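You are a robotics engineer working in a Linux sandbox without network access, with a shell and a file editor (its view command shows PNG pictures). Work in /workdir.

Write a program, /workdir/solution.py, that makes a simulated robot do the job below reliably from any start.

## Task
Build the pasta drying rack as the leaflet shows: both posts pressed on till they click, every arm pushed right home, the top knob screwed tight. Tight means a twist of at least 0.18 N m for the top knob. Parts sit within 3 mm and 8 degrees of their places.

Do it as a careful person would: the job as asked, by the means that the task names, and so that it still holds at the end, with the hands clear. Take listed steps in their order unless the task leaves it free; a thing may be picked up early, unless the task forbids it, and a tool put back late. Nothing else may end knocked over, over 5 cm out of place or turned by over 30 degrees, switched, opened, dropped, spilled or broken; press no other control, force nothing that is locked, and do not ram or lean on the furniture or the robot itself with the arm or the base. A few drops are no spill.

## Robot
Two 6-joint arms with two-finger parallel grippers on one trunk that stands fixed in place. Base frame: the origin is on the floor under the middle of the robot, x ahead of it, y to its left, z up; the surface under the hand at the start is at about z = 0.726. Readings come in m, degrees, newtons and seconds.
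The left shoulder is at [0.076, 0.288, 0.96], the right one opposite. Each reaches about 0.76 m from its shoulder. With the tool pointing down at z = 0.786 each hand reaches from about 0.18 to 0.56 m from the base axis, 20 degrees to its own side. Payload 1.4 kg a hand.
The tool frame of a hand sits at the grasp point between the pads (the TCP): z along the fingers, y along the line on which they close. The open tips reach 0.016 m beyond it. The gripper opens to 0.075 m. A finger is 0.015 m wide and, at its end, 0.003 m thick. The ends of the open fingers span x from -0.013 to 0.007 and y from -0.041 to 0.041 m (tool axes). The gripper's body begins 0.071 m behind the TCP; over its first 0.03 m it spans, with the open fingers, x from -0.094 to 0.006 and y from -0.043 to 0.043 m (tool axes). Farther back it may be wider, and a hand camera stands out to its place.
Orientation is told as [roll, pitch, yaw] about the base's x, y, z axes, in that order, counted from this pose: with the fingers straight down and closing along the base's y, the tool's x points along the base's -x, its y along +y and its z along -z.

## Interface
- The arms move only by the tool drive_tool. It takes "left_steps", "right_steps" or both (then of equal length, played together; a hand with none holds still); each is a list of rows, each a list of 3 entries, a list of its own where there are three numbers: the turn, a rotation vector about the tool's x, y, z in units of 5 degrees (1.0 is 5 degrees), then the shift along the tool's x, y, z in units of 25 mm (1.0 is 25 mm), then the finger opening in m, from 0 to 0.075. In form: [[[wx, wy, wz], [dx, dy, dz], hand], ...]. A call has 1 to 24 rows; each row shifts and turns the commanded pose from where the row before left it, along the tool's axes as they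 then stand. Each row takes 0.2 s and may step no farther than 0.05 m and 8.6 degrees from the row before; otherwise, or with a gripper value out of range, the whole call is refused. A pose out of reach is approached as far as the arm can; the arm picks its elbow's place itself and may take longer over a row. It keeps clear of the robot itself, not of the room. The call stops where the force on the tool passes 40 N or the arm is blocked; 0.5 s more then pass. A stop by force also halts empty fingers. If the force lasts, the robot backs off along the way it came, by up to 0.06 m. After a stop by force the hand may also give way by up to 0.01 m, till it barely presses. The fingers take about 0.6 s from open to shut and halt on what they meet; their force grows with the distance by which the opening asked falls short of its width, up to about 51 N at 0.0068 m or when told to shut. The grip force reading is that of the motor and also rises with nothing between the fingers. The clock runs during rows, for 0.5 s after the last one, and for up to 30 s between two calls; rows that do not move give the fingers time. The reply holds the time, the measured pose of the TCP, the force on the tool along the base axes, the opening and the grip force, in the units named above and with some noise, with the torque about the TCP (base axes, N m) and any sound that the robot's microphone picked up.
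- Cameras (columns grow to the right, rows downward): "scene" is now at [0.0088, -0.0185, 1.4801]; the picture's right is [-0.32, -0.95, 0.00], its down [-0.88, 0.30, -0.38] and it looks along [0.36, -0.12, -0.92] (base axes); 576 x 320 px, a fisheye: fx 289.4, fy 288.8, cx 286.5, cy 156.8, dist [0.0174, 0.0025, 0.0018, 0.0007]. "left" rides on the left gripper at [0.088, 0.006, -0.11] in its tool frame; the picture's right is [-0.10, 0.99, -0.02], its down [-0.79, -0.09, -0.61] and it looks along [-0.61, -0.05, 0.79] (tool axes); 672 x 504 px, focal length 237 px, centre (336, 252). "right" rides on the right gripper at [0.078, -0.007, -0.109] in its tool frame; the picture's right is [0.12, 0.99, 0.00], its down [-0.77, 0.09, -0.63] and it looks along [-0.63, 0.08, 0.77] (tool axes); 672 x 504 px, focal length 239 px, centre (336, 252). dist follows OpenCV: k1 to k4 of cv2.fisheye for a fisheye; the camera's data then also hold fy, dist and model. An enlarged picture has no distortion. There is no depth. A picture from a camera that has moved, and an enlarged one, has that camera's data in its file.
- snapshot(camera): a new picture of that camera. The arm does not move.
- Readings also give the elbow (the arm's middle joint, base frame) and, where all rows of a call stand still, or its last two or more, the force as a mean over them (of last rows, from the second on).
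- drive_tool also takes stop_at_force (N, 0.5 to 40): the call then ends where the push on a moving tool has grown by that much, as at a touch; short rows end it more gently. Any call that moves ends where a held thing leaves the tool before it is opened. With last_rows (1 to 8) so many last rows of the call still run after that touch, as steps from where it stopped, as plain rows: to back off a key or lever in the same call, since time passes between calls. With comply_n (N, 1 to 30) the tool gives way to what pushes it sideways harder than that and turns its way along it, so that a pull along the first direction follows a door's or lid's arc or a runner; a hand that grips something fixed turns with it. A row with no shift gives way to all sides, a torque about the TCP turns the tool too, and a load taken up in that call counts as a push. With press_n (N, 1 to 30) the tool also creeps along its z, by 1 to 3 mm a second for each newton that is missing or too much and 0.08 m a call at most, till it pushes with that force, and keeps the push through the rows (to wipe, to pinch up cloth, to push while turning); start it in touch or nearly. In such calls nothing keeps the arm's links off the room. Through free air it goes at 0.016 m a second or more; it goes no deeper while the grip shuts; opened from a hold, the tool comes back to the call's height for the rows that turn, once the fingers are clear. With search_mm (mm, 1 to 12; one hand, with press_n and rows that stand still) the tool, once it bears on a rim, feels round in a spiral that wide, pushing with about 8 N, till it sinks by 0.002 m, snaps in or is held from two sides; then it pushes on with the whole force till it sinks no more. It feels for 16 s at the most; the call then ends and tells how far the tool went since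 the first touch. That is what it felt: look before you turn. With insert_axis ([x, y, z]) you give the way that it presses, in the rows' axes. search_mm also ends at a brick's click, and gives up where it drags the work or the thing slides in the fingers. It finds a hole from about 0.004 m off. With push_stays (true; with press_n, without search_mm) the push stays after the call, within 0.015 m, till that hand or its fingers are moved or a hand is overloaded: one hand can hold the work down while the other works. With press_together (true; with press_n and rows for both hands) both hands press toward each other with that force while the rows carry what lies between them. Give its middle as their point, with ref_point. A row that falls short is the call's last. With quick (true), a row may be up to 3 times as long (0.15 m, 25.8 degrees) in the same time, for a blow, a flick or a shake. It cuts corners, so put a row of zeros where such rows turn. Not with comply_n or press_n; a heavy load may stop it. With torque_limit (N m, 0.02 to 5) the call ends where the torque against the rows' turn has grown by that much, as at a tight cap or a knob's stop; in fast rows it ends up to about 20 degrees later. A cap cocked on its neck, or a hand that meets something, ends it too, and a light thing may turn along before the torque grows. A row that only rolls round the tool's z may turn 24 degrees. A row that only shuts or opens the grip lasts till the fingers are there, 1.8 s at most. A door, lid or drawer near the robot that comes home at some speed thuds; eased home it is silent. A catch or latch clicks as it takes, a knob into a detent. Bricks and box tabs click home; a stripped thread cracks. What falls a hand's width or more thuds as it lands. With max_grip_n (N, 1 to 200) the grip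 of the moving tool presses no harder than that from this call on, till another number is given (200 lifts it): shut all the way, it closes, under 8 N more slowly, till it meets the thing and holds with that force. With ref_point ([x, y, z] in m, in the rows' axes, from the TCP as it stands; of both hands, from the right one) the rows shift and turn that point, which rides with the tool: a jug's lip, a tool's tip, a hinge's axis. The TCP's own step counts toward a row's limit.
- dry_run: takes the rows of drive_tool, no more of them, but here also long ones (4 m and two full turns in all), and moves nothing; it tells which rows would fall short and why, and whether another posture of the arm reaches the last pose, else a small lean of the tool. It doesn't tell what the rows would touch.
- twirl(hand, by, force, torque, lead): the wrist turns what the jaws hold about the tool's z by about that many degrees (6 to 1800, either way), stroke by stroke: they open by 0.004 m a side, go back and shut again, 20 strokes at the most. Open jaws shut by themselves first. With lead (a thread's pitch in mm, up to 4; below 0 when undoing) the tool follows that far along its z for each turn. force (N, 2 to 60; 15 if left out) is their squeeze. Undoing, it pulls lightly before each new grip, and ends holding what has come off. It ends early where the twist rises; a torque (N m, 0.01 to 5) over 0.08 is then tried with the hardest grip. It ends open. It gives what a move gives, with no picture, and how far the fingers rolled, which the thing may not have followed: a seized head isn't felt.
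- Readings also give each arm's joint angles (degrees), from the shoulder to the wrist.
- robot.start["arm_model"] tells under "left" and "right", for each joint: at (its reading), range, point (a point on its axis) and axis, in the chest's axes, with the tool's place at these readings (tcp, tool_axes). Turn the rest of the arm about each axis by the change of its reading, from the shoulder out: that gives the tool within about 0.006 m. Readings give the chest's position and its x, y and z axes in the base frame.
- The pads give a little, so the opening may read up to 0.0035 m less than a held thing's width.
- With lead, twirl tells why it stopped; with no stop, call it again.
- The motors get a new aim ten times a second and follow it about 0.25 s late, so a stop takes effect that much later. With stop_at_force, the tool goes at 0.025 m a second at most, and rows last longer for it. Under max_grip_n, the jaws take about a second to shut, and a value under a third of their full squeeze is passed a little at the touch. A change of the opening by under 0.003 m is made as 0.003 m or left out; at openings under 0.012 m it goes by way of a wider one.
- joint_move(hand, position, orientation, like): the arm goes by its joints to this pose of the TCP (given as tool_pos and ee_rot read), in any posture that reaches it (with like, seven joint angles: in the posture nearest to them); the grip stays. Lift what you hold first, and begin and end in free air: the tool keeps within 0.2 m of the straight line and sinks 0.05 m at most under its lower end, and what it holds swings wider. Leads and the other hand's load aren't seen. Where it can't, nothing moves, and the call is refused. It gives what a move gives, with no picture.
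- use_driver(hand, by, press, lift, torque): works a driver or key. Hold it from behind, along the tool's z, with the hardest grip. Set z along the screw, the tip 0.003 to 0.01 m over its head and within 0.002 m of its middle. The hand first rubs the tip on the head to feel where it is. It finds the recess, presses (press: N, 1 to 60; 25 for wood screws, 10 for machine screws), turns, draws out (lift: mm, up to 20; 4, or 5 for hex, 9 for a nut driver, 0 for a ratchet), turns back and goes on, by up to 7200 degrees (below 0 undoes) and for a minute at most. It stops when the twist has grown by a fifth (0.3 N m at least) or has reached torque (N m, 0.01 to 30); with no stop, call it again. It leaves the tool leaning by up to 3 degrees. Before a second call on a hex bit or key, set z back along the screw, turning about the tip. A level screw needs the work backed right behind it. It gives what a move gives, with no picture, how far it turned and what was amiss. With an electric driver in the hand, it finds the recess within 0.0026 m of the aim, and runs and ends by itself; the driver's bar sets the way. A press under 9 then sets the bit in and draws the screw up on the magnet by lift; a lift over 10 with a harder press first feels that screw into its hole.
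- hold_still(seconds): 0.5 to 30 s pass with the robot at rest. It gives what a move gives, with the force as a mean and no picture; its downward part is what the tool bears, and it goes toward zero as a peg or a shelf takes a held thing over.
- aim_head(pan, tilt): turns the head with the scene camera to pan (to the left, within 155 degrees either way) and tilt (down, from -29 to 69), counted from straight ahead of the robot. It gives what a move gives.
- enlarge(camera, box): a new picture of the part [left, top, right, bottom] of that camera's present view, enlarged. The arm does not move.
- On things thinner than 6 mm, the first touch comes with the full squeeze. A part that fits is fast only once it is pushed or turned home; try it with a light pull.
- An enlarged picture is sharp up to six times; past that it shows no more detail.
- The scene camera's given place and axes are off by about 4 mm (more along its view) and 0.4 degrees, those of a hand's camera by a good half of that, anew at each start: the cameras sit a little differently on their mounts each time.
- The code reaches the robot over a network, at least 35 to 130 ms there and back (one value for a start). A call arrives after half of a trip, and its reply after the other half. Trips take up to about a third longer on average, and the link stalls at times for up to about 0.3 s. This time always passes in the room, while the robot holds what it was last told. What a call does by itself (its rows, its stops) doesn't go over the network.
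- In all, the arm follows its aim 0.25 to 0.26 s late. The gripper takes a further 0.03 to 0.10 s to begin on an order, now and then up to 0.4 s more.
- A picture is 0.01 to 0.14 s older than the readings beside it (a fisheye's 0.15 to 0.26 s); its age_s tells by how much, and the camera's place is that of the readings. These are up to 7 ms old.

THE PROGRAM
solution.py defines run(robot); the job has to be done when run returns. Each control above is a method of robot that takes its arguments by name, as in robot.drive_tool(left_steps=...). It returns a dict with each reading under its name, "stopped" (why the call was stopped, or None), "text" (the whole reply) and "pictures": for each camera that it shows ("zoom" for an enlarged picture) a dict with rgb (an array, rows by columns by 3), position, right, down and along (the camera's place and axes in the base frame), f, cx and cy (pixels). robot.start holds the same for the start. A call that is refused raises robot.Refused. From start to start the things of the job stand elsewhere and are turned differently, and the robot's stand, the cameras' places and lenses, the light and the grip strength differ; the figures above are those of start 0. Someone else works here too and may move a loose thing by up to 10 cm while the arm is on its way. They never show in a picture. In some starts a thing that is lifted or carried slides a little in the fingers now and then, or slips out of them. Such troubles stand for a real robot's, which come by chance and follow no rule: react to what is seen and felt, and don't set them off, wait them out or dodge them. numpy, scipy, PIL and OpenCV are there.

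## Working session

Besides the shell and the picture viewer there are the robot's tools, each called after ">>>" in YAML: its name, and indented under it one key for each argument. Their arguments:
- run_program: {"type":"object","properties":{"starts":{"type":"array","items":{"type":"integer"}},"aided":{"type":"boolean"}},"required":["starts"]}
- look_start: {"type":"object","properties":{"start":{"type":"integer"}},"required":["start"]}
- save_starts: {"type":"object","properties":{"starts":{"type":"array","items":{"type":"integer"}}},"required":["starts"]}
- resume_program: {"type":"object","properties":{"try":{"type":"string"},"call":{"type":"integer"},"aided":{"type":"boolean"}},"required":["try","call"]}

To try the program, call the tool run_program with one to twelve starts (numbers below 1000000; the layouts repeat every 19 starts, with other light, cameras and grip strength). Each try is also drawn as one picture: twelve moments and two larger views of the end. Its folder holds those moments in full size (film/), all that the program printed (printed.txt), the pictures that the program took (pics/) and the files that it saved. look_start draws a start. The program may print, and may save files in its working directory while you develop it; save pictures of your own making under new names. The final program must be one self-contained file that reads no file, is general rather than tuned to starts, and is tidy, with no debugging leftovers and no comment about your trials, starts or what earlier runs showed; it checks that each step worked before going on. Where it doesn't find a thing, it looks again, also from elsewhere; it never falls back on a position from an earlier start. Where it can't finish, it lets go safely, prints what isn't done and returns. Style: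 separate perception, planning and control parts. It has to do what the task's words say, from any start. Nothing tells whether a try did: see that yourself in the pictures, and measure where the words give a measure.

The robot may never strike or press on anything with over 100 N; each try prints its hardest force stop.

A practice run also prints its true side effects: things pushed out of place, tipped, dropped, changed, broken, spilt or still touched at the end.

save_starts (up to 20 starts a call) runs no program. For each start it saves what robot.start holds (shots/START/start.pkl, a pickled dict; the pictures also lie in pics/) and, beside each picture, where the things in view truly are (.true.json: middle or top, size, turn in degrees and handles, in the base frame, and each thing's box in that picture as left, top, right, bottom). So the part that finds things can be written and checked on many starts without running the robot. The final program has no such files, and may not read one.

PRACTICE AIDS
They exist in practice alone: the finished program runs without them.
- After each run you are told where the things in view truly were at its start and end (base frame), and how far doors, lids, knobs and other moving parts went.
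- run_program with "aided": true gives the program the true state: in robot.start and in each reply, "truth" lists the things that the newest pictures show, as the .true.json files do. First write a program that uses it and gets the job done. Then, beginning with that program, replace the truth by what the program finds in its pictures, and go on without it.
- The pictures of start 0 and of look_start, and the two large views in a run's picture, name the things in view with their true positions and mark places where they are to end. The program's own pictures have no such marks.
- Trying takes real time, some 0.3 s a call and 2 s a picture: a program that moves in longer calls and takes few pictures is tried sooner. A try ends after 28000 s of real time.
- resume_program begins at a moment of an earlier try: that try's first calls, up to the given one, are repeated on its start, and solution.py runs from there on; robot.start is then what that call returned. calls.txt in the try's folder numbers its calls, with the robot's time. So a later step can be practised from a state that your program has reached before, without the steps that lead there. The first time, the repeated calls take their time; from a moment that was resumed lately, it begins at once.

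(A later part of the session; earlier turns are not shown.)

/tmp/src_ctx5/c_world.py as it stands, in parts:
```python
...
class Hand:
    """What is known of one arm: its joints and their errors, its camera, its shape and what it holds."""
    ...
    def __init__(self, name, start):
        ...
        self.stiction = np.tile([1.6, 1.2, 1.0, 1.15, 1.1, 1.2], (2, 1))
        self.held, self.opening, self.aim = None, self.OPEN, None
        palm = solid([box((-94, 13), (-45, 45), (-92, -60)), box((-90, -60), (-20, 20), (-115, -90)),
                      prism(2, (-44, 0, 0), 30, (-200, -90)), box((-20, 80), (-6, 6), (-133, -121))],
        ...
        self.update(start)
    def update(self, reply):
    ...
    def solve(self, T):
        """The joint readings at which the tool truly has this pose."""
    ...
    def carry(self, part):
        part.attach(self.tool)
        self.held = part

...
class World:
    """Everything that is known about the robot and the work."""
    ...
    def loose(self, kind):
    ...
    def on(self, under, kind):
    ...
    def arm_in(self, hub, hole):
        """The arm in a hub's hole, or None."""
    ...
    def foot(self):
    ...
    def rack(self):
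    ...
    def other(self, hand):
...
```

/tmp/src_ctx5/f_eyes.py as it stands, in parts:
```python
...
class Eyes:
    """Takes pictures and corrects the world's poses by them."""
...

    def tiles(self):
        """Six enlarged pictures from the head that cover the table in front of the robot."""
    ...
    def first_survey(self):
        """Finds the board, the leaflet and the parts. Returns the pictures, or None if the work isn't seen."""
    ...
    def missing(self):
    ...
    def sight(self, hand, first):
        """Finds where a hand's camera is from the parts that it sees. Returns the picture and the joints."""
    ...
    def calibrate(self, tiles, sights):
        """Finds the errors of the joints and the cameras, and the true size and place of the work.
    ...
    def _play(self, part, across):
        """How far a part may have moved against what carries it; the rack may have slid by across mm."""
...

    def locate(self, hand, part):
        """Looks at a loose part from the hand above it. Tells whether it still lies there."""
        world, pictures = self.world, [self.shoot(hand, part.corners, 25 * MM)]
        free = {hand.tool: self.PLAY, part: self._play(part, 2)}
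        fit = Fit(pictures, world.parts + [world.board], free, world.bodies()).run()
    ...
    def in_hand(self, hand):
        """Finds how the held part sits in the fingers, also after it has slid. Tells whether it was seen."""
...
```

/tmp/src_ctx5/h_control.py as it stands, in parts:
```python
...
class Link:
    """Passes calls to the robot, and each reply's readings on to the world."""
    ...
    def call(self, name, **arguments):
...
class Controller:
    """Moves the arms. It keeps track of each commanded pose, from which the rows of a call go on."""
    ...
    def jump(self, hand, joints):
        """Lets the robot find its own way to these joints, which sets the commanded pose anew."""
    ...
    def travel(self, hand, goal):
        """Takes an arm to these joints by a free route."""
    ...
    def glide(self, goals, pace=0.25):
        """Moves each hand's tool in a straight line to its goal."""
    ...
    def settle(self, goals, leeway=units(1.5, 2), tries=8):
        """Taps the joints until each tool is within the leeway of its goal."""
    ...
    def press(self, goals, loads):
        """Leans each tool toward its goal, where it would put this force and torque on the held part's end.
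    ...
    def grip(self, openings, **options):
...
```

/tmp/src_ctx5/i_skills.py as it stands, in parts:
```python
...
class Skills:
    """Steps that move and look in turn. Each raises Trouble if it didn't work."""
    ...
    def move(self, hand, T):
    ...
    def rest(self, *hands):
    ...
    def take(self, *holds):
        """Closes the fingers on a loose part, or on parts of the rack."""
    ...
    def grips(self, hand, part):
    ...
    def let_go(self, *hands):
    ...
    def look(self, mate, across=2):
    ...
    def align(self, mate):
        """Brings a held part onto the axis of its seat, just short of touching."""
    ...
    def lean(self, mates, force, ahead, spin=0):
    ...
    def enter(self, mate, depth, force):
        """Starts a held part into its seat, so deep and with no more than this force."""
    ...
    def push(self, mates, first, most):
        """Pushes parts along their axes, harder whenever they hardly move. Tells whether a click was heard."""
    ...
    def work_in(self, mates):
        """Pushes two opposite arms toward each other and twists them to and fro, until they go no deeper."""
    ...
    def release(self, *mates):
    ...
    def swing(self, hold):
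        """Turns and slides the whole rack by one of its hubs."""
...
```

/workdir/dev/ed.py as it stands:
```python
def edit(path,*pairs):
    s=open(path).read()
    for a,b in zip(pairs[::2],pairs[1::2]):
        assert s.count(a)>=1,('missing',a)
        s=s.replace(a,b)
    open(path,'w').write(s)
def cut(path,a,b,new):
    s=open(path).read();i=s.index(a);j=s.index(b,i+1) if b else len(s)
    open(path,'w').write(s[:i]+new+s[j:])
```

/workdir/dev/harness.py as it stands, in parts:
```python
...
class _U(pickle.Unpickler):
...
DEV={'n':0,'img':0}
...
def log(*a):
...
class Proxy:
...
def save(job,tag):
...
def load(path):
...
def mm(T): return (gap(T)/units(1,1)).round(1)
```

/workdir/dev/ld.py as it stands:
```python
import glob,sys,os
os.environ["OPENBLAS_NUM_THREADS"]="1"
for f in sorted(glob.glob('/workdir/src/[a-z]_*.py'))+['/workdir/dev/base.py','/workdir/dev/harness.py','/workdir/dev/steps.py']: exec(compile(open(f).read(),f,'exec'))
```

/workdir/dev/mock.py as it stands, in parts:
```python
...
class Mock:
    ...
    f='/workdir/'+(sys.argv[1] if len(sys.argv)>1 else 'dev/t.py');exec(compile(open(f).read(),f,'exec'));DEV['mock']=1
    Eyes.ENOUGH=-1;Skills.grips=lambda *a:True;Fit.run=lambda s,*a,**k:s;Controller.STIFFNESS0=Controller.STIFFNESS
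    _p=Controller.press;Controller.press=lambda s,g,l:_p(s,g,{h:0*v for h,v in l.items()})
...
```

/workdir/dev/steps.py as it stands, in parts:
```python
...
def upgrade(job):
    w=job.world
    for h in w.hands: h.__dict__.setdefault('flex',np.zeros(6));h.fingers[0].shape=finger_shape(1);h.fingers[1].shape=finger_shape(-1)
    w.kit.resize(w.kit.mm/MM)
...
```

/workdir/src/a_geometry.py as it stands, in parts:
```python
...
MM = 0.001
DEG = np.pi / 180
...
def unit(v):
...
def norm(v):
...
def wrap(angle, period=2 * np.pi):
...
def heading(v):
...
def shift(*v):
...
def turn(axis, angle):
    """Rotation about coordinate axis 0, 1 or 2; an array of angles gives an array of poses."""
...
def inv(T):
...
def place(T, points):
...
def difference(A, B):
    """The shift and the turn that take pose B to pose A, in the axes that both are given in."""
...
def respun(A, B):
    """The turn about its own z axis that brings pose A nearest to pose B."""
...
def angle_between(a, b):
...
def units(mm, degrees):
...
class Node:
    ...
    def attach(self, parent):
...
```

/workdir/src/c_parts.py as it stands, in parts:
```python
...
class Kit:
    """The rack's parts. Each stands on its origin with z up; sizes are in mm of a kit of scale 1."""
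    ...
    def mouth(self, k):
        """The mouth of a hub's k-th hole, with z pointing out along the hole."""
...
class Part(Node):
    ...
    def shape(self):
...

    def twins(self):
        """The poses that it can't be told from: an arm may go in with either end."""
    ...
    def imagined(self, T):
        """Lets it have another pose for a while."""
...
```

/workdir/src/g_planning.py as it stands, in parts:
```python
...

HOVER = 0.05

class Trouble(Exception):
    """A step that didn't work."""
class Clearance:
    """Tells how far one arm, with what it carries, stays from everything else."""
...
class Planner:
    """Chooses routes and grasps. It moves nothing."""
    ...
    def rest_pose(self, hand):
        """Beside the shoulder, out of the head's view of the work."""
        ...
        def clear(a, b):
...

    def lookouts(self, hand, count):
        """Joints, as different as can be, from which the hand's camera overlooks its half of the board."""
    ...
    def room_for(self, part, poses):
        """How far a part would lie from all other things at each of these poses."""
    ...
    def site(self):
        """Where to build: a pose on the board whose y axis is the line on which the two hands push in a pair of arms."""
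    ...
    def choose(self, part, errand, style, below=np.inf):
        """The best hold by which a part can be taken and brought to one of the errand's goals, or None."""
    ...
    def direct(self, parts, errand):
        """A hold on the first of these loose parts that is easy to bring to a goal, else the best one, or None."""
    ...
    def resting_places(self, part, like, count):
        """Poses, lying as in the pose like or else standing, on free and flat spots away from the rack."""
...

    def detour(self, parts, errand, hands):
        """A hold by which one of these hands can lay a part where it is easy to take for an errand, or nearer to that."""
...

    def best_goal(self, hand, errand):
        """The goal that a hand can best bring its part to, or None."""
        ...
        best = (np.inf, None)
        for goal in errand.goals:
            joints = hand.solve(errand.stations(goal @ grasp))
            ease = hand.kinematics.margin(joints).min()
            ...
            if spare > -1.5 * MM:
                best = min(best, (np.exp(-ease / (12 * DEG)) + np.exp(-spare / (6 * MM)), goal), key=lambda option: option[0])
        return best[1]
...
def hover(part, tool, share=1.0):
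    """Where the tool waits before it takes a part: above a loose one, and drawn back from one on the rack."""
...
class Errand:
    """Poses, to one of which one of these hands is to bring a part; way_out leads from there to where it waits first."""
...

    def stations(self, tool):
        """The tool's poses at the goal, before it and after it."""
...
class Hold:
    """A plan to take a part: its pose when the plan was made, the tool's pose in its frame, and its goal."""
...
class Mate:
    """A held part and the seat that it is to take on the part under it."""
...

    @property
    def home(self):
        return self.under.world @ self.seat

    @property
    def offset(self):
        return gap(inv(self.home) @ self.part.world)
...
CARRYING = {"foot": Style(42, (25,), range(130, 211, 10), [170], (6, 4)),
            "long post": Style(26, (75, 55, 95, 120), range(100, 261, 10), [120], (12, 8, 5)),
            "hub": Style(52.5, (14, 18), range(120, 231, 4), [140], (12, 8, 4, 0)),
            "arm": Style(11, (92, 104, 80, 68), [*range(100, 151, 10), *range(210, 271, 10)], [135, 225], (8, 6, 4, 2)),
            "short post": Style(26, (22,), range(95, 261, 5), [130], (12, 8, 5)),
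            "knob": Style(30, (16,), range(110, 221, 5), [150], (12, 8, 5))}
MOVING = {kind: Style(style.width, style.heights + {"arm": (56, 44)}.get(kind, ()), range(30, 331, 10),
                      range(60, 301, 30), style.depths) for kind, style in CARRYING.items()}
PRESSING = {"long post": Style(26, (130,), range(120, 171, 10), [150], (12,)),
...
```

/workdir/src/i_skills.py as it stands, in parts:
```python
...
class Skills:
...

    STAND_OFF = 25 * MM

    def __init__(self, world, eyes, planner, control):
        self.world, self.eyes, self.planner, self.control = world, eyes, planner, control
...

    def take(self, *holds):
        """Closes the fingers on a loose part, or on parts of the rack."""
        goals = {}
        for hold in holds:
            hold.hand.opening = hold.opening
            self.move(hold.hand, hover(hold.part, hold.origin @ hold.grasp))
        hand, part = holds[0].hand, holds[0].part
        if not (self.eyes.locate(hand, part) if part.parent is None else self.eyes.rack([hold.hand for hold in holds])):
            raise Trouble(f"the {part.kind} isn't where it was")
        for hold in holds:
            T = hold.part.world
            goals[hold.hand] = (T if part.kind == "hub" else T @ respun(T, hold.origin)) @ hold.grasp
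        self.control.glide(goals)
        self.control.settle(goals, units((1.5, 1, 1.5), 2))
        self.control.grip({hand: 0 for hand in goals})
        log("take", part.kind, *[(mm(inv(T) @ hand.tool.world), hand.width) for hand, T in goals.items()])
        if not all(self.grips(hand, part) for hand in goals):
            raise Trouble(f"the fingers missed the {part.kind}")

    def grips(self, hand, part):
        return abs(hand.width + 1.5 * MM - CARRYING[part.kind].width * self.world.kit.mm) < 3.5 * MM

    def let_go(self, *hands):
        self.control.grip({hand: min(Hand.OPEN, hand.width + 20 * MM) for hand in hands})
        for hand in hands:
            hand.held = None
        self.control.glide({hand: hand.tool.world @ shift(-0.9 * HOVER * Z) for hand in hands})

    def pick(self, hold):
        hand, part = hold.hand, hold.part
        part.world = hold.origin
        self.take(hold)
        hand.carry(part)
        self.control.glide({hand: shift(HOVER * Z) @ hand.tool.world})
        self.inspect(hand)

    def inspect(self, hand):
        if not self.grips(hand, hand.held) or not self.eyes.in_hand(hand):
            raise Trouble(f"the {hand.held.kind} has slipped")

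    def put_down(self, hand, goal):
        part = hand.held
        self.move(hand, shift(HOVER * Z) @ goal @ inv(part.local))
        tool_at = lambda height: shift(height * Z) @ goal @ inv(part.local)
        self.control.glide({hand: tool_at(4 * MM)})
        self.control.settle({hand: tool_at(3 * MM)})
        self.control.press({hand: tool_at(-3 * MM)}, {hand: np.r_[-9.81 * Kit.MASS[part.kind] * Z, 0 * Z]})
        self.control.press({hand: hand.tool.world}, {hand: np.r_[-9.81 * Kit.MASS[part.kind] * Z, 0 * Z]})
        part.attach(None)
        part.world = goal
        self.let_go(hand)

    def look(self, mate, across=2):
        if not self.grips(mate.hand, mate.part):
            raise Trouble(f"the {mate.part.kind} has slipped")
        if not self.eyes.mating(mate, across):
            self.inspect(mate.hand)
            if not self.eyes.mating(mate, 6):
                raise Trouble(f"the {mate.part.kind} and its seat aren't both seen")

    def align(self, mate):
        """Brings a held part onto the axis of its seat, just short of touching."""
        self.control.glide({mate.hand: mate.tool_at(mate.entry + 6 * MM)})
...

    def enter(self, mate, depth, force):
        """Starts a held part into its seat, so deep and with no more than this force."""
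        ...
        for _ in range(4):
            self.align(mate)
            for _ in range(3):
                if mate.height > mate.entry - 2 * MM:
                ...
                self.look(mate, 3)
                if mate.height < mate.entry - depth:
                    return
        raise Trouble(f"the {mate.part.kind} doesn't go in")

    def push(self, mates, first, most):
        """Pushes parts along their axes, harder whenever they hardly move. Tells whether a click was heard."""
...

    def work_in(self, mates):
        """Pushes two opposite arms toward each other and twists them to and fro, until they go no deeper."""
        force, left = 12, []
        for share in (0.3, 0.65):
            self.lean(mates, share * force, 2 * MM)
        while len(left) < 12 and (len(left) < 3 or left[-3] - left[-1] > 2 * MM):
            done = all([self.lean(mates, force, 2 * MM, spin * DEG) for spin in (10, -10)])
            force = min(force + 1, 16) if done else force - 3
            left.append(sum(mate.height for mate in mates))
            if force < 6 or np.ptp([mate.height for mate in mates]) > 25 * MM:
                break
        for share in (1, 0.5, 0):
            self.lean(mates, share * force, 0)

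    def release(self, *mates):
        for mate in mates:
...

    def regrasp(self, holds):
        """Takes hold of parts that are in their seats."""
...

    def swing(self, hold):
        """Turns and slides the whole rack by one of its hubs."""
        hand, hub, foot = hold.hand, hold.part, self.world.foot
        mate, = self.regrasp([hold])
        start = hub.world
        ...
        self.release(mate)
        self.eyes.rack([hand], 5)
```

```bash
cd /workdir && cat > src/j_job.py <<'E'
# ======================================================================================
# The job
# ======================================================================================


class Job:
    """The leaflet's steps. Each does only what is still undone, so after any trouble the build is simply begun again."""

    def __init__(self, robot):
        self.world = World(robot.start)
        self.link = Link(robot, self.world)
        self.planner = Planner(self.world)
        self.eyes = Eyes(self.link, self.world)
        self.control = Controller(self.link, self.world, self.planner)
        self.skills = Skills(self.world, self.eyes, self.planner, self.control)
        self.site = None

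    def prepare(self):
        """Finds the work, and the errors of the arms and the cameras."""
        world = self.world
        for hand in world.hands:
            self.control.jump(hand, hand.solve(self.planner.rest_pose(hand)))
        self.eyes.aim(0)
        tiles = self.eyes.first_survey()
        sights = {hand: [] for hand in world.hands}
        for hand in world.hands:
            for joints in self.planner.lookouts(hand, 6):
                self.control.travel(hand, joints)
                view = self.eyes.sight(hand, not sights[hand])
                sights[hand] += [view] * (view is not None)
            self.skills.rest(hand)
        result = self.eyes.calibrate(tiles, sights)
        log("calibrated", [len(v) for v in sights.values()], "%.1f" % result.cost, "scale %.4f" % (world.kit.mm / MM), *[(h.zero / DEG).round(1) for h in world.hands], self.eyes.missing())
        self.site = self.planner.site()

    def provide(self, kind, errand):
        """A hold by which a loose part of this kind can be brought to a goal. If need be, one is first laid elsewhere."""
        world, sides = self.world, [hand.side for hand in errand.hands]
        for detours in range(5):
            parts = sorted(world.loose(kind), key=lambda part: norm(part.middle - self.site[:3, 3]))
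            parts = [part for part in parts if np.sign(place(inv(self.site), part.middle)[1]) in sides] or parts
            hold = self.planner.direct(parts, errand)
            detour = None if detours == 4 or hold and hold.cost < 9 else self.planner.detour(parts, errand, world.hands)
            if detour is None:
                break
            self.skills.relay(detour)
        if hold is None:
            raise Trouble(f"there is no {kind} that can be taken")
        return hold

    def place_foot(self):
        world = self.world
        if len(world.rack) == 1 and norm(world.foot.world[:2, 3] - self.site[:2, 3]) > 20 * MM:
            errand = Errand(world.hands, [self.site @ turn(2, yaw * DEG) for yaw in range(30, 360, 60)], HOVER * Z)
            self.skills.relay(self.provide("foot", errand))

    def clear_site(self):
        """Lays aside the parts that would be out of reach under the rack's arms."""
        world = self.world
        for part in world.loose("knob") + world.loose("short post") + world.loose("hub"):
            if norm((part.middle - world.foot.middle)[:2]) < 0.175:
                hold = self.planner.choose(part, self.planner.aside(part, part.world, world.hands), MOVING[part.kind])
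                if hold:
                    self.skills.relay(hold)

    def stack(self, kind, under):
        """Sets a post or a hub on the part under it, and presses a post on till it clicks."""
        world, skills = self.world, self.skills
        if not world.on(under, kind):
            errand = Errand.onto(under, kind, world.kit.seats(kind, under.kind), world.hands)
            hold = self.provide(kind, errand)
            skills.pick(hold)
            self.seat(skills.enter(hold.hand, under, errand))
        part, = world.on(under, kind)
        for _ in range(2):
            if not part.home:
                self.seat(*skills.regrasp({part: world.hands}))
        if not part.home:
            raise Trouble(f"the {kind} doesn't go home")
        return part

    def seat(self, mate):
        part = mate.part
        clicked = self.skills.push(mate, 8 if part.kind == "hub" else 34)
        self.skills.release(mate)
        self.skills.check([mate.hand])
        part.home = part.offset[2] < 1.5 * MM and (clicked or part.kind == "hub")
        self.skills.rest(mate.hand)
        save(self, part.kind[:4] + str(len(self.world.rack)))

    def face(self, hub, hole):
        """Turns the rack on its site until this hole faces the left hand."""
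        for _ in range(5):
            angle = wrap(heading(self.site[:3, 1]) - heading(hub.world[:3, 0]) - hole * np.pi / 3)
            slide = (self.site - hub.world)[:3, 3] * (1, 1, 0)
            log("face", angle / DEG, slide / MM)
            if abs(angle) < 6 * DEG and norm(slide) < 25 * MM:
                return
            slide *= min(1, 30 * MM / norm(slide))
            goals = [shift(slide) @ hub.world @ turn(2, np.clip(angle, -most * DEG, most * DEG)) for most in (70, 35)]
            hold = self.planner.choose(hub, Errand(self.world.hands, goals, costs=(0, 5)), PRESSING["hub"])
            if hold is None:
                return
            self.skills.swing(hold)
            self.skills.rest(hold.hand)

    def pair(self, hub, first):
        """Pushes arms into two opposite holes at once, so that each hand bears the push of the other."""
        world, skills = self.world, self.skills
        self.face(hub, first)
        errands, started = {}, {}
        for hand, hole in zip(world.hands, (first, (first + 3) % 6)):
            if world.arm_in(hub, hole):
                started[world.arm_in(hub, hole)] = [hand]
            else:
                seats = [world.kit.seats("arm", "hub")[hole] @ turn(2, spin * DEG) for spin in (0, -10, 10)]
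                errands[hand] = Errand.onto(hub, "arm", seats, [hand])
        skills.pick(*(self.provide("arm", errand) for errand in errands.values()))
        mates = [skills.enter(hand, hub, errand) for hand, errand in errands.items()] + skills.regrasp(started)
        stalled = skills.work_in(mates)
        skills.release(*mates)
        skills.check(world.hands, 4)
        for mate in mates:
            mate.part.home = stalled and mate.part.offset[2] < 2 * MM and mate.part.astray < 2.5 * MM
        log("pair", stalled, *[(mate.part.offset / units(1, 1)).round(1) for mate in mates], *["%.1f" % (mate.part.astray / MM) for mate in mates])
        save(self, "pair%d" % len(world.rack))

    def fill(self, hub):
        """Gives a hub its six arms."""
        world = self.world
        for _ in range(7):
            arms = [world.arm_in(hub, hole) for hole in range(6)]
            holes = [hole for hole in range(6) if not all(arm and arm.home for arm in arms[hole % 3::3])]
            if not holes:
                return
            if len(world.rack) == 3:
                self.clear_site()
            self.pair(hub, min(holes, key=lambda k: angle_between((hub.world @ world.kit.mouth(k))[:3, 2], self.site[:3, 1])))
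        raise Trouble("an arm doesn't go home")

    def build(self):
        self.place_foot()
        post = self.stack("long post", self.world.foot)
        self.fill(self.stack("hub", post))
        stub = self.stack("short post", post)
        self.fill(self.stack("hub", stub))


E
python - <<'E'
import sys;sys.path.insert(0,'dev')
from ed import *
P='src/g_planning.py'
edit(P,'''    def stations(self, tool):''','''    @classmethod
    def onto(cls, under, kind, seats, hands):
        """The errand of bringing a part of this kind to one of these seats on another."""
        goals = [under.world @ seat for seat in seats]
        return cls(hands, goals, goals[0][:3, 2] * (Kit.ENTRY[kind] * under.kit.mm + STAND_OFF))

    def stations(self, tool):''','HOVER = 0.05','HOVER, STAND_OFF = 50 * MM, 25 * MM',
'''    def detour(''','''    def aside(self, part, like, hands):
        """The errand of laying a part on a free spot near the pose like."""
        places = self.resting_places(part, like, 120)
        moves = np.array([norm(difference(T, like) / units(200, 120)) for T in places])
        return Errand(hands, places, HOVER * Z, moves + 2 * np.exp(-self.room_for(part, places) / 0.03))

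    def detour(''','''        for goal in errand.goals:
            joints = hand.solve(errand''','''        for goal, cost in zip(errand.goals, itertools.cycle(errand.costs)):
            joints = hand.solve(errand''','''best = min(best, (np.exp(-ease / (12 * DEG)) + np.exp(-spare / (6 * MM)), goal), key=lambda option: option[0])''',
'''cost += 4 * np.exp(-ease / (12 * DEG)) + 4 * np.exp(-spare / (6 * MM))
                best = (cost, goal) if cost < best[0] else best''')
edit('src/c_parts.py','''    def twins(self):''','''    @property
    def astray(self):
        """How far its middle is off the axis of its seat."""
        return norm(place(inv(self.seat) @ self.local, self.shape.centre)[:2])

    def twins(self):''')
edit('src/c_world.py','''        self.held, self.opening, self.aim = None, self.OPEN, None
''','''        self.opening, self.aim = self.OPEN, None
        self.held = self.origin = self.mate = None
''','''        part.attach(self.tool)
        self.held = part''','''        part.attach(self.tool)
        self.held, self.origin = part, part.world''')
edit('src/f_eyes.py','''    def tiles(self):''','''    def aim(self, pan):
        self.link.call("aim_head", pan=pan, tilt=58)
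        self.link.call("hold_still", seconds=0.5)

    def tiles(self):''')
S='src/i_skills.py'
edit(S,'''    STAND_OFF = 25 * MM

''','')
cut(S,'    def take(','    def grips(','''    def take(self, *holds):
        """Closes the fingers on loose parts, or on parts of the rack."""
        busy = [hold.hand for hold in holds]
        self.rest(*(hand for hand in self.world.hands if hand not in busy and not hand.held))
        for hold in holds:
            log("hold", hold.part.kind, hold.hand.name, "%.1f" % hold.cost, mm(hold.grasp)[2], "tilt %.0f" % (np.arctan2(-hold.grasp[2, 0], hold.grasp[2, 2]) / DEG % 360), "%.0f" % (hold.opening / MM), hold.part.middle)
            hold.part.world, hold.hand.opening = hold.origin, hold.opening
            self.move(hold.hand, hover(hold.part, hold.origin @ hold.grasp))
        if holds[0].part.parent:
            self.check(busy)
        goals = {}
        for hold in holds:
            part = hold.part
            if part.parent is None and not self.eyes.locate(hold.hand, part):
                raise Trouble(f"the {part.kind} isn't where it was")
            goals[hold.hand] = part.world @ (np.eye(4) if part.kind == "hub" else respun(part.world, hold.origin)) @ hold.grasp
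        self.control.glide(goals)
        self.control.settle(goals, units((1.5, 1, 1.5), 2))
        self.control.grip({hand: 0 for hand in goals})
        log("take", part.kind, *[(mm(inv(T) @ hand.tool.world), hand.width) for hand, T in goals.items()])
        if not all(self.grips(hold.hand, hold.part) for hold in holds):
            raise Trouble(f"the fingers missed the {part.kind}")

''')
cut(S,'    def let_go(','    def look(','''    def let_go(self, *hands):
        self.control.grip({hand: min(Hand.OPEN, hand.width + 16 * MM) for hand in hands})
        for hand in hands:
            hand.held = hand.mate = None
        self.control.glide({hand: self.planner.retreat(hand) for hand in hands})

    def pick(self, *holds):
        if holds:
            self.take(*holds)
            for hold in holds:
                hold.hand.carry(hold.part)
            self.control.glide({hold.hand: shift(HOVER * Z) @ hold.hand.tool.world for hold in holds})
        for hold in holds:
            self.inspect(hold.hand)

    def inspect(self, hand):
        if not self.grips(hand, hand.held) or not self.eyes.in_hand(hand):
            raise Trouble(f"the {hand.held.kind} has slipped")

    def put_down(self, hand, goal):
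        part = hand.held
        tool_at = lambda height: shift(height * Z) @ goal @ inv(part.local)
        unload = {hand: np.r_[-9.81 * Kit.MASS[part.kind] * Z, 0 * Z]}
        self.move(hand, tool_at(HOVER))
        if hand.width < 4 * MM:
            raise Trouble(f"the {part.kind} has slipped")
        self.eyes.in_hand(hand)
        self.control.glide({hand: tool_at(5 * MM)})
        self.control.settle({hand: tool_at(3 * MM)}, tries=3)
        self.control.press({hand: tool_at(-3 * MM)}, unload)
        self.control.press({hand: hand.tool.world}, unload)
        part.attach(None)
        part.world = goal
        self.let_go(hand)

    def relay(self, hold):
        """Lays a loose part elsewhere."""
        self.pick(hold)
        self.put_down(hold.hand, hold.goal)
        if not self.eyes.locate(hold.hand, hold.part, 3):
            raise Trouble(f"the {hold.part.kind} isn't where it was put")

    def check(self, hands, across=2):
        if not self.eyes.rack(hands, across):
            raise Trouble("the rack isn't as it was")

''')
cut(S,'    def enter(','            self.align(mate)\n','''    def enter(self, hand, under, errand):
        """Starts the held part into a seat on the part under it, with a light push. Returns the two as a mate."""
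        goal = self.planner.best_goal(hand, errand)
        if goal is None:
            raise Trouble(f"the {hand.held.kind} can't be brought to its seat as it is held")
        mate = Mate(hand, under, errand.seats[[T is goal for T in errand.goals].index(True)])
        depth, force = {"arm": (3.2 * MM, 1.5), "knob": (-1 * MM, 1.5)}.get(mate.part.kind, (5 * MM, 4))
        self.move(hand, mate.tool_at(mate.entry + STAND_OFF))
        hand.mate = mate
        self.inspect(hand)
        self.look(mate)
        for _ in range(4):
''')
edit(S,'''mate.entry - depth:
                    return
''','''mate.entry - depth:
                    return mate
''')
cut(S,'    def push(','    def work_in(','''    def push(self, mate, most):
        """Pushes a part along its axis, harder whenever it hardly moves. Tells whether it clicked."""
        force, clicked = 2, False
        for _ in range(40):
            before = mate.height
            if force > most or clicked or not self.lean([mate], force, 4 * MM if force < 8 else 2 * MM):
                break
            clicked = self.control.link.clicked()
            force += 4 * (before - mate.height < 1.5 * MM)
        for share in (0.5, 0):
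            self.lean([mate], share * min(force, most), 0)
        return clicked

''')
edit(S,'''until they go no deeper."""
        force, left = 12, []''','''and tells whether they came to a stop."""
        force, left, stalled = 12, [np.inf, np.inf], False''','''        while len(left) < 12 and (len(left) < 3 or left[-3] - left[-1] > 2 * MM):
''','''        while not stalled and len(left) < 14 and force > 5 and np.ptp([mate.height for mate in mates]) < 25 * MM:
''','''            if force < 6 or np.ptp([mate.height for mate in mates]) > 25 * MM:
                break
''','''            stalled = left[-3] - left[-1] < 2 * MM
''','''            self.lean(mates, share * force, 0)
''','''            self.lean(mates, share * force, 0)
        return stalled
''')
cut(S,'    def regrasp(','    def swing(','''    def seize(self, *holds):
        """Takes hold of parts that are in their seats. Returns them as mates."""
        self.take(*holds)
        for hold in holds:
            part, under = hold.part, hold.part.parent
            seat = part.seat @ respun(part.seat, part.local)
            hold.hand.carry(part)
            hold.hand.mate = Mate(hold.hand, under, seat)
        return [hold.hand.mate for hold in holds]

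    def regrasp(self, parts):
        """Takes hold of each of these parts in its seat, with one of the hands given for it."""
        holds = [self.planner.choose(part, Errand(hands, [part.world]), PRESSING[part.kind]) for part, hands in parts.items()]
        if None in holds:
            raise Trouble("a part of the rack can't be reached")
        return self.seize(*holds) if holds else []

''')
edit(S,'self.regrasp([hold])','self.seize(hold)','        self.eyes.rack([hand], 5)','        self.check([hand], 5)')
edit(P,'''        return cls(hands, goals, goals[0][:3, 2] * (Kit.ENTRY[kind] * under.kit.mm + STAND_OFF))''','''        errand = cls(hands, goals, goals[0][:3, 2] * (Kit.ENTRY[kind] * under.kit.mm + STAND_OFF))
        errand.seats = seats
        return errand''','''    def lookouts(''','''    def retreat(self, hand):
        """Where an open hand draws back to: along its fingers if it can, else more or less upward."""
        T = hand.tool.world
        ways = np.array([0.9 * HOVER * size * unit(up * Z - T[:3, 2]) for size in (1, 0.6) for up in (0, 0.5, 1.5, 10)])
        joints = hand.solve(np.array([[shift(share * way) @ T for way in ways] for share in (0.3, 0.6, 1)]))
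        room = Clearance(self.world, hand)(joints.reshape(-1, 6), 2 * MM).reshape(3, -1)
        return shift(ways[np.argmax(room.sum(0))]) @ T

    def lookouts(''')
edit('src/f_eyes.py','''    def locate(self, hand, part):''','''    def locate(self, hand, part, unsure=1):''','part: self._play(part, 2)}','part: self._play(part, 2) * unsure ** 2}')
edit('dev/steps.py',"h.__dict__.setdefault('flex',np.zeros(6));","h.__dict__.setdefault('flex',np.zeros(6));h.__dict__.setdefault('mate',None);")
E
cat > dev/p3.py <<'E'
exec(open('/workdir/dev/ld.py').read())
def world(s):
    job=DEV['job']=_U(open(f'/workdir/worlds/{s}.pkl','rb')).load()[1];upgrade(job);return job
def tilt(G): return np.arctan2(-G[2,0],G[2,2])/DEG%360
def nm(h): return '%s%d/%.0f'%(h.hand.name[0],round(tilt(h.grasp)),h.cost) if h else 'NONE'
O=[]
def relay(s,h): h.part.world=h.goal;O.append(h.part.kind[0]+'('+nm(h)+')'+'^'*int(h.goal[2,2]>.7))
def plan(job,kind,under,seats,hands):
    w=job.world
    try: h=job.provide(kind,Errand.onto(under,kind,seats,hands));p=h.part
    except Trouble: h=None;p=w.loose(kind)[0]
    p.parent=under;p.seat=p.local=seats[0];p.home=True
    if kind!='arm' or not h or h.cost>5: O.append(kind[0].upper()+':'+nm(h))
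if __name__=='__main__':
  Skills.relay=relay
  for s in map(int,sys.argv[1:]):
    job=world(s);w=job.world;job.site=job.planner.site();O.clear();t0=time.time()
    job.place_foot()
    def stack(kind,under):
        plan(job,kind,under,w.kit.seats(kind,under.kind),w.hands);return w.on(under,kind)[0]
    def arms(hub):
        for k in range(3):
            w.foot.world=w.foot.world@turn(2,heading(job.site[:3,1])-heading(hub.world[:3,0])-k*np.pi/3)
            for hand,hole in zip(w.hands,(k,k+3)): plan(job,'arm',hub,[w.kit.seats('arm','hub')[hole]],[hand])
    post=stack('long post',w.foot);hub=stack('hub',post);job.clear_site();arms(hub);stub=stack('short post',post);arms(stack('hub',stub));stack('knob',stub)
    print(s,*O,'%.0fs'%(time.time()-t0),flush=True)
E
(python dev/p3.py 10 11 12 13 14 15 16 17 18 > /tmp/o2 2>&1 &) ; python dev/p3.py 0 1 2 3 4 5 6 7 8 9; sleep 3; cat /tmp/o2
```

```text
0 f(l180/1)^ L:l120/6 H:r128/1 s(l50/15) s(l260/13) S:l130/4 H:r136/0 K:r150/2 31s
1 f(r180/1)^ L:r110/7 H:r148/1 S:r130/2 H:r140/0 K:r140/2 2s
2 f(l180/1)^ L:l120/8 H:r136/0 S:l110/7 H:l136/1 K:r140/2 2s
3 f(r180/1)^ L:l120/2 H:l140/0 s(r270/6) S:r130/2 H:r140/1 K:r130/3 17s
4 f(r180/1)^ l(l240/6) L:l120/1 H:l140/0 k(r180/2)^ S:l140/1 H:r140/0 K:r140/2 22s
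5 L:l120/6 H:l136/1 s(l80/6) S:l125/2 H:l136/0 K:r135/2 14s
6 f(r180/1)^ l(l250/4) L:l120/1 H:r140/1 S:l140/1 H:l136/1 K:r205/7 20s
7 f(r180/1)^ l(r90/5) L:r120/3 H:l136/1 s(l290/5) S:l125/2 H:r140/0 K:r145/2 27s
8 L:l120/7 H:r144/0 k(r150/3)^ s(l270/3) S:l125/3 H:l144/0 K:r140/2 4s
9 f(l180/1)^ l(l50/15) l(l50/15) l(l80/13) L:l120/6 H:r136/0 k(l130/3)^ s(l230/6) S:l125/3 H:l140/0 K:r130/2 24s
10 f(r180/1)^ l(l230/4) L:l120/2 H:r140/0 s(l250/20) s(l260/4) S:l125/2 H:l136/0 K:r140/2 37s
11 L:l120/3 H:l132/1 s(l60/9) S:l120/7 H:r140/0 K:r140/2 14s
12 f(l180/1)^ L:l120/5 H:l144/0 s(l80/9) S:l125/7 H:r132/0 K:r140/2 18s
13 f(l180/1)^ L:l120/2 H:l128/1 S:l140/1 H:r120/1 K:r140/2 2s
14 f(r180/1)^ l(r240/4) L:r120/2 H:l140/0 s(l70/10) S:l120/7 H:r140/0 K:r140/2 23s
15 f(l180/1)^ l(r90/13) L:r120/6 H:r144/0 S:l130/2 H:l140/0 K:r135/2 7s
16 f(l180/1)^ L:l120/4 H:r144/0 k(r180/2)^ S:l105/6 H:l140/1 K:r140/1 3s
17 f(l170/1)^ L:l120/7 H:r140/1 S:l140/1 H:l136/0 K:r140/2 1s
18 f(r180/1)^ l(r50/17) l(r50/17) l(r50/16) l(r50/17) L:NONE H:l140/0 s(l250/4) S:l130/2 H:r140/0 K:r140/2 35s
```

```bash
cd /workdir && python - <<'E'
import sys;sys.path.insert(0,'dev')
from ed import *
P='src/g_planning.py'
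cut(P,'    def detour(','    def best_goal(','''    def detour(self, parts, errand, below):
        """A hold by which a part can be laid where it is easy to take for an errand, or nearer to that; else None."""
        for part in parts[:2]:
            places, costs, hold = [], [], None
            for _ in range(8):
                for T in self.resting_places(part, part.world, 60):
                    with part.imagined(T):
                        costs.append((self.choose(part, errand, CARRYING[part.kind], 8) or Hold(np.inf)).cost)
                    places.append(T)
                good = [T for T, cost in zip(places, costs) if cost < np.inf][:30]
                if good:
                    further = [10 + min(norm(difference(T, G) / units(100, 20)) for G in good) for T in places]
                    laying = Errand(self.world.hands, places, HOVER * Z, np.minimum(costs, further))
                    hold = self.choose(part, laying, MOVING[part.kind], below)
                if hold and hold.cost < 5 + len(places) / 60:
                    break
            if hold:
                return hold
        return None

''')
edit('src/j_job.py','''            detour = None if detours == 4 or hold and hold.cost < 9 else self.planner.detour(parts, errand, world.hands)''','''            cost = hold.cost if hold else np.inf
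            detour = self.planner.detour(parts, errand, cost + 2) if cost > 9 and detours < 4 else None''')
E
(python dev/p3.py 10 11 12 14 15 18 > /tmp/o2 2>&1 &) ; python dev/p3.py 0 3 4 5 6 7 9 18; sleep 3; cat /tmp/o2
```

```text
0 f(l180/1)^ L:l120/6 H:r128/1 s(l50/12) S:l110/8 H:r136/0 K:r150/2 71s
3 f(r180/1)^ L:l120/2 H:l140/0 s(l80/7) S:l130/3 H:r140/1 K:r130/3 27s
4 f(r180/1)^ l(l240/6) L:l120/1 H:l140/0 k(r180/2)^ S:l140/1 H:r140/0 K:r140/2 22s
5 L:l120/6 H:l136/1 s(l90/5) S:l125/2 H:l136/0 K:r135/2 8s
6 f(r180/1)^ l(l250/4) L:l120/1 H:r140/1 S:l140/1 H:l136/1 K:r205/7 14s
7 f(r180/1)^ l(r100/5) L:r120/3 H:l136/1 s(l80/3) S:l130/1 H:r140/0 K:r145/2 17s
9 f(l180/1)^ l(l90/11) L:l120/4 H:r136/0 k(l140/3)^ s(l230/5) S:l125/3 H:l140/0 K:NONE 176s
18 f(r180/1)^ l(l230/5) L:l120/2 H:l140/0 s(l250/4) S:l130/2 H:r140/0 K:r140/2 43s
10 f(r180/1)^ l(r80/4) L:r120/2 H:r140/0 s(l250/11) S:l115/3 H:l136/0 K:r140/2 68s
11 L:l120/3 H:l132/1 s(l60/8) S:l110/6 H:r140/0 K:r140/2 26s
12 f(l180/1)^ L:l120/5 H:l144/0 s(l60/6) S:l130/4 H:r132/0 K:r140/2 19s
14 f(r180/1)^ l(r240/4) L:r120/2 H:l140/0 s(l80/7) S:l125/3 H:r140/0 K:r140/2 37s
15 f(l180/1)^ l(l90/6) L:l130/3 H:r144/0 S:l130/2 H:l140/0 K:r135/2 12s
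18 f(r180/1)^ l(l230/5) L:l120/2 H:l140/0 s(l250/4) S:l130/2 H:r140/0 K:r140/2 43s
```

```bash
cd /workdir && python - <<'E'
import sys;sys.path.insert(0,'dev')
from ed import *
P='src/g_planning.py'
cut(P,'    def aside(','    def detour(','''    def aside(self, part, like, hands):
        """The errand of laying a part on a free spot near the pose like, within easy reach and not behind the rack."""
        places = self.resting_places(part, like, 120)
        spots = np.array(places)[:, :3, 3]
        moves = np.array([norm(difference(T, like) / units(200, 120)) for T in places])
        reach = np.min([norm((spots - hand.kinematics.base)[:, :2]) for hand in self.world.hands], 0)
        behind = np.exp(-np.square((spots - self.world.foot.middle)[:, 1] / 0.15))
        return Errand(hands, places, HOVER * Z, moves + (reach / 0.48) ** 8 + 4 * behind + 2 * np.exp(-self.room_for(part, places) / 0.03))

''')
E
cat > dev/t.py <<'E'
def run(robot):
    Proxy(robot);job=load('035/pair');w=job.world;c=job.control;s=job.skills
    post=w.on(w.foot,'long post')[0]
    stub=job.stack('short post',post)
    hub=job.stack('hub',stub)
    e=Errand.onto(stub,'knob',w.kit.seats('knob','short post'),w.hands);h=job.provide('knob',e);s.pick(h)
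    mate=s.enter(h.hand,stub,e);save(job,'knob')
E
sed -i 's/Eyes.ENOUGH=-1;/Eyes.ENOUGH=-1;Link.clicked=lambda s:[h for h in s.world.hands if h.mate][0].mate.height<0.001;/' dev/mock.py
time python dev/mock.py && grep -v 'tap\|lean\|look\|creep' /tmp/mock/dev.txt | cut -c1-150 | grep 'hold\|check'; dev/mk
```

```text
Traceback (most recent call last):
  File "/workdir/dev/mock.py", line 35, in <module>
    run(Mock())
    ~~~^^^^^^^^
  File "/workdir/dev/t.py", line 5, in run
    hub=job.stack('hub',stub)
  File "/workdir/src/j_job.py", line 74, in stack
    self.seat(skills.enter(hold.hand, under, errand))
              ~~~~~~~~~~~~^^^^^^^^^^^^^^^^^^^^^^^^^^
  File "/workdir/src/i_skills.py", line 120, in enter
    raise Trouble(f"the {hand.held.kind} can't be brought to its seat as it is held")
Trouble: the hub can't be brought to its seat as it is held

real	1m48.525s
user	1m47.245s
sys	0m0.506s
```

```bash
cd /workdir && grep -v 'tap\|lean\|look\|creep' /tmp/mock/dev.txt | cut -c1-150 | tail -14
```

```text
#323 take short post (array([ 0.1, -0.3,  0.3, -0. , -0.2, -0. ]), 0.01)
#325 in hand short post 0.00 [ 0. -0.  0. -0.  0. -0.]
#329 in hand short post 0.00 [-0. -0.  0. -0. -0. -0.]
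#358 rack 0.00(0)/0.00(0) [347.7   4.1 750. ] lon-0.1 arm1.4 arm-0.2 hub0.4 sho2.1
#361 checkpoint shor6
#361 hold short post right 0.2 27.0 tilt 150 44 [0.349 0.005 0.953]
#365 rack 0.00(0)/0.00(0) [347.7   4.1 750. ] lon-0.1 arm1.4 arm-0.2 hub0.4 sho2.1
#367 take short post (array([-0.6, -0.8, -0.3, -0. , -0.1, -0.2]), 0.01)
#374 rack 0.00(0)/0.00(0) [347.7   4.1 750. ] lon-0.1 arm1.4 arm-0.2 hub0.4 sho-1.4
#376 checkpoint shor6
#376 hold hub right 0.5 20.4 tilt 132 70 [ 0.602 -0.021  0.742]
#379 locate hub 0.00(0) 0.00(0) 0.00 [0. 0. 0. 0. 0. 0.]
#381 take hub (array([-0.5, -0.3,  0.1, -0.1,  0. , -0. ]), 0.01)
#383 in hand hub 0.00 [ 0.  0. -0.  0.  0. -0.]
```

```bash
cd /workdir && python - <<'E'
import sys;sys.path.insert(0,'dev')
from ed import *
edit('dev/mock.py',"    run(Mock())","""    _t=Skills.take;Skills.take=lambda s,*h:(DEV.update(width=CARRYING[h[0].part.kind].width*s.world.kit.mm-0.0015),_t(s,*h))
    run(Mock())""")
E
```

```text
(no output)
```

>>> resume_program:
  try: "035_start0"
  call: 297

```text
start 0: the program crashed; ended at 448 s after 16 calls; force stops 0; side effects: none; picture: runs/037_start0/film.png
truly, at the start (base frame, m): rack foot middle [0.36, -0.001, 0.751], turned -114.0 degrees; six-sided hub middle [0.606, -0.023, 0.743], turned -156.0 degrees; drying arm middle [0.446, 0.141, 0.749], turned 167.0 degrees; drying arm middle [0.455, 0.178, 0.749], turned 167.0 degrees; drying arm middle [0.464, 0.216, 0.749], turned 167.0 degrees; drying arm middle [0.473, 0.254, 0.749], turned 167.0 degrees; drying arm middle [0.482, 0.292, 0.749], turned 167.0 degrees; drying arm middle [0.491, 0.329, 0.749], turned 167.0 degrees; six-sided hub middle [0.503, -0.329, 0.747], turned -67.0 degrees; drying arm middle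 [0.377, -0.147, 0.749], turned 167.0 degrees; drying arm middle [0.368, -0.185, 0.749], turned 167.0 degrees; drying arm middle [0.359, -0.222, 0.749], turned 167.0 degrees; drying arm middle [0.35, -0.26, 0.749], turned 167.0 degrees; drying arm middle [0.341, -0.298, 0.749], turned 167.0 degrees; drying arm middle [0.332, -0.336, 0.749], turned 167.0 degrees; long post middle [0.524, -0.03, 0.748], turned 167.0 degrees
truly, at the end (base frame, m): rack foot middle [0.351, 0.002, 0.751], turned -93.0 degrees; six-sided hub middle [0.606, -0.023, 0.743], turned -156.0 degrees; drying arm middle [0.355, 0.083, 0.91], turned 87.0 degrees; drying arm middle [0.455, 0.178, 0.749], turned 167.0 degrees; drying arm middle [0.464, 0.216, 0.749], turned 167.0 degrees; drying arm middle [0.473, 0.254, 0.749], turned 167.0 degrees; drying arm middle [0.482, 0.292, 0.749], turned 167.0 degrees; six-sided hub middle [0.351, 0.002, 0.904], turned 27.0 degrees; drying arm middle [0.346, -0.078, 0.91], turned -94.0 degrees; drying arm middle [0.368, -0.185, 0.749], turned 167.0 degrees; drying arm middle [0.359, -0.222, 0.749], turned 167.0 degrees; drying arm middle [0.35, -0.26, 0.749], turned 167.0 degrees; drying arm middle [0.341, -0.298, 0.749], turned 167.0 degrees; drying arm middle [0.332, -0.336, 0.749], turned 167.0 degrees; long post middle [0.351, 0.002, 0.84], turned -95.0 degrees; short post middle [0.592, 0.122, 0.748], turned -163.0 degrees
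Traceback (most recent call last):
  File "solution.py", line 2299, in run
    stub=job.stack('short post',post)
  File "solution.py", line 2121, in stack
    hold = self.provide(kind, errand)
  File "solution.py", line 2096, in provide
    self.skills.relay(detour)
    ~~~~~~~~~~~~~~~~~^^^^^^^^
  File "solution.py", line 1925, in relay
    self.pick(hold)
    ~~~~~~~~~^^^^^^
  File "solution.py", line 1899, in pick
    self.control.glide({hold.hand: shift(HOVER * Z) @ hold.hand.tool.world for hold in holds})
    ~~~~~~~~~~~~~~~~~~^^^^^^^^^^^^^^^^^^^^^^^^^^^^^^^^^^^^^^^^^^^^^^^^^^^^^^^^^^^^^^^^^^^^^^^^
  File "solution.py", line 1773, in glide
    raise Trouble(f"a hand was stopped on its line: {stop}")
<run_path>.Trouble: a hand was stopped on its line: stopped in row 9 (left hand): the held thing left the tool; the commanded pose is now the measured one
```

```bash
cd /workdir && dev/lg 037 'tap' | cut -c1-150
```

```text
#299 hold short post left 11.3 16.1 tilt 60 44 [0.598 0.109 0.748]
#302 locate short post 0.91(193) 0.90(295) 0.91 [-0.3 -0.4 -0.6 0.3 -0.3 -0. ]
#312 take short post (([3.3, -2.7, 2.1, 0.1, 0.7, -0.3]), 0.0252)
#313 drive_tool {'stopped': 'stopped in row 9 (left hand): the held thing left the tool; the commanded pose is now the measured one', 'stopped in row 
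```

```bash
cd /workdir && cut -c1-330 runs/037*/dev.txt | sed 's/  */ /g'; python dev/mz.py 037_start0 'film/0[5-9]*.png' 3 0.6; ls runs/037_start0/film
```

```text
#299 hold short post left 11.3 16.1 tilt 60 44 [0.598 0.109 0.748]
#302 locate short post 0.91(193) 0.90(295) 0.91 [-0.3 -0.4 -0.6 0.3 -0.3 -0. ]
#304 tap l [ 0. -0.33 0. 0.17 0.1 0. ] [ 0. -1.12 1. -0.39 0.18 0.03]
#305 tap l [ 0. 0.32 -0. -0.29 -0.06 0.1 ] [-0.03 0.04 1.28 -0.84 -0.27 -0.04]
#306 tap l [ 0. 0. -0.66 -0. 0.11 0.22] [ 0.08 -0.04 0.03 -0.45 0.05 0.34]
#307 tap l [ 0. 0. -0.66 0.44 0.32 -0.09] [ 0.04 0.06 -0.06 0.1 0.42 -0.02]
#308 tap l [ 0. 0. -0.74 0.46 0.05 -0.07] [ 0.05 -0.03 -1.68 0.95 0.01 -0.2 ]
#309 tap l [0. 0.46 0. 0.32 0.19 0.06] [ 0.05 1.28 -0.36 0.73 0.47 0.32]
#310 tap l [ 0. -0.67 0. -0.09 -0.13 -0.26] [-0.06 -1.06 0.05 -0.54 -0.07 -0.22]
#311 tap l [ 0. 0. 0.8 -0.28 -0.23 0. ] [-0.11 0.05 1.43 -0.32 -0.33 0. ]
#312 take short post (array([ 3.3, -2.7, 2.1, 0.1, 0.7, -0.3]), 0.0252)
#313 drive_tool {'stopped': 'stopped in row 9 (left hand): the held thing left the tool; the commanded pose is now the measured one', 'stopped in row 9 (left hand)': 'the held thing left the tool; the commanded pose is now the measured one'}
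5 (480, 1152, 3)
00_392s.png
01_392s.png
02_392s.png
03_392s.png
04_392s.png
05_392s.png
06_427s.png
07_427s.png
08_427s.png
09_427s.png
10_448s.png
11_448s.png
```

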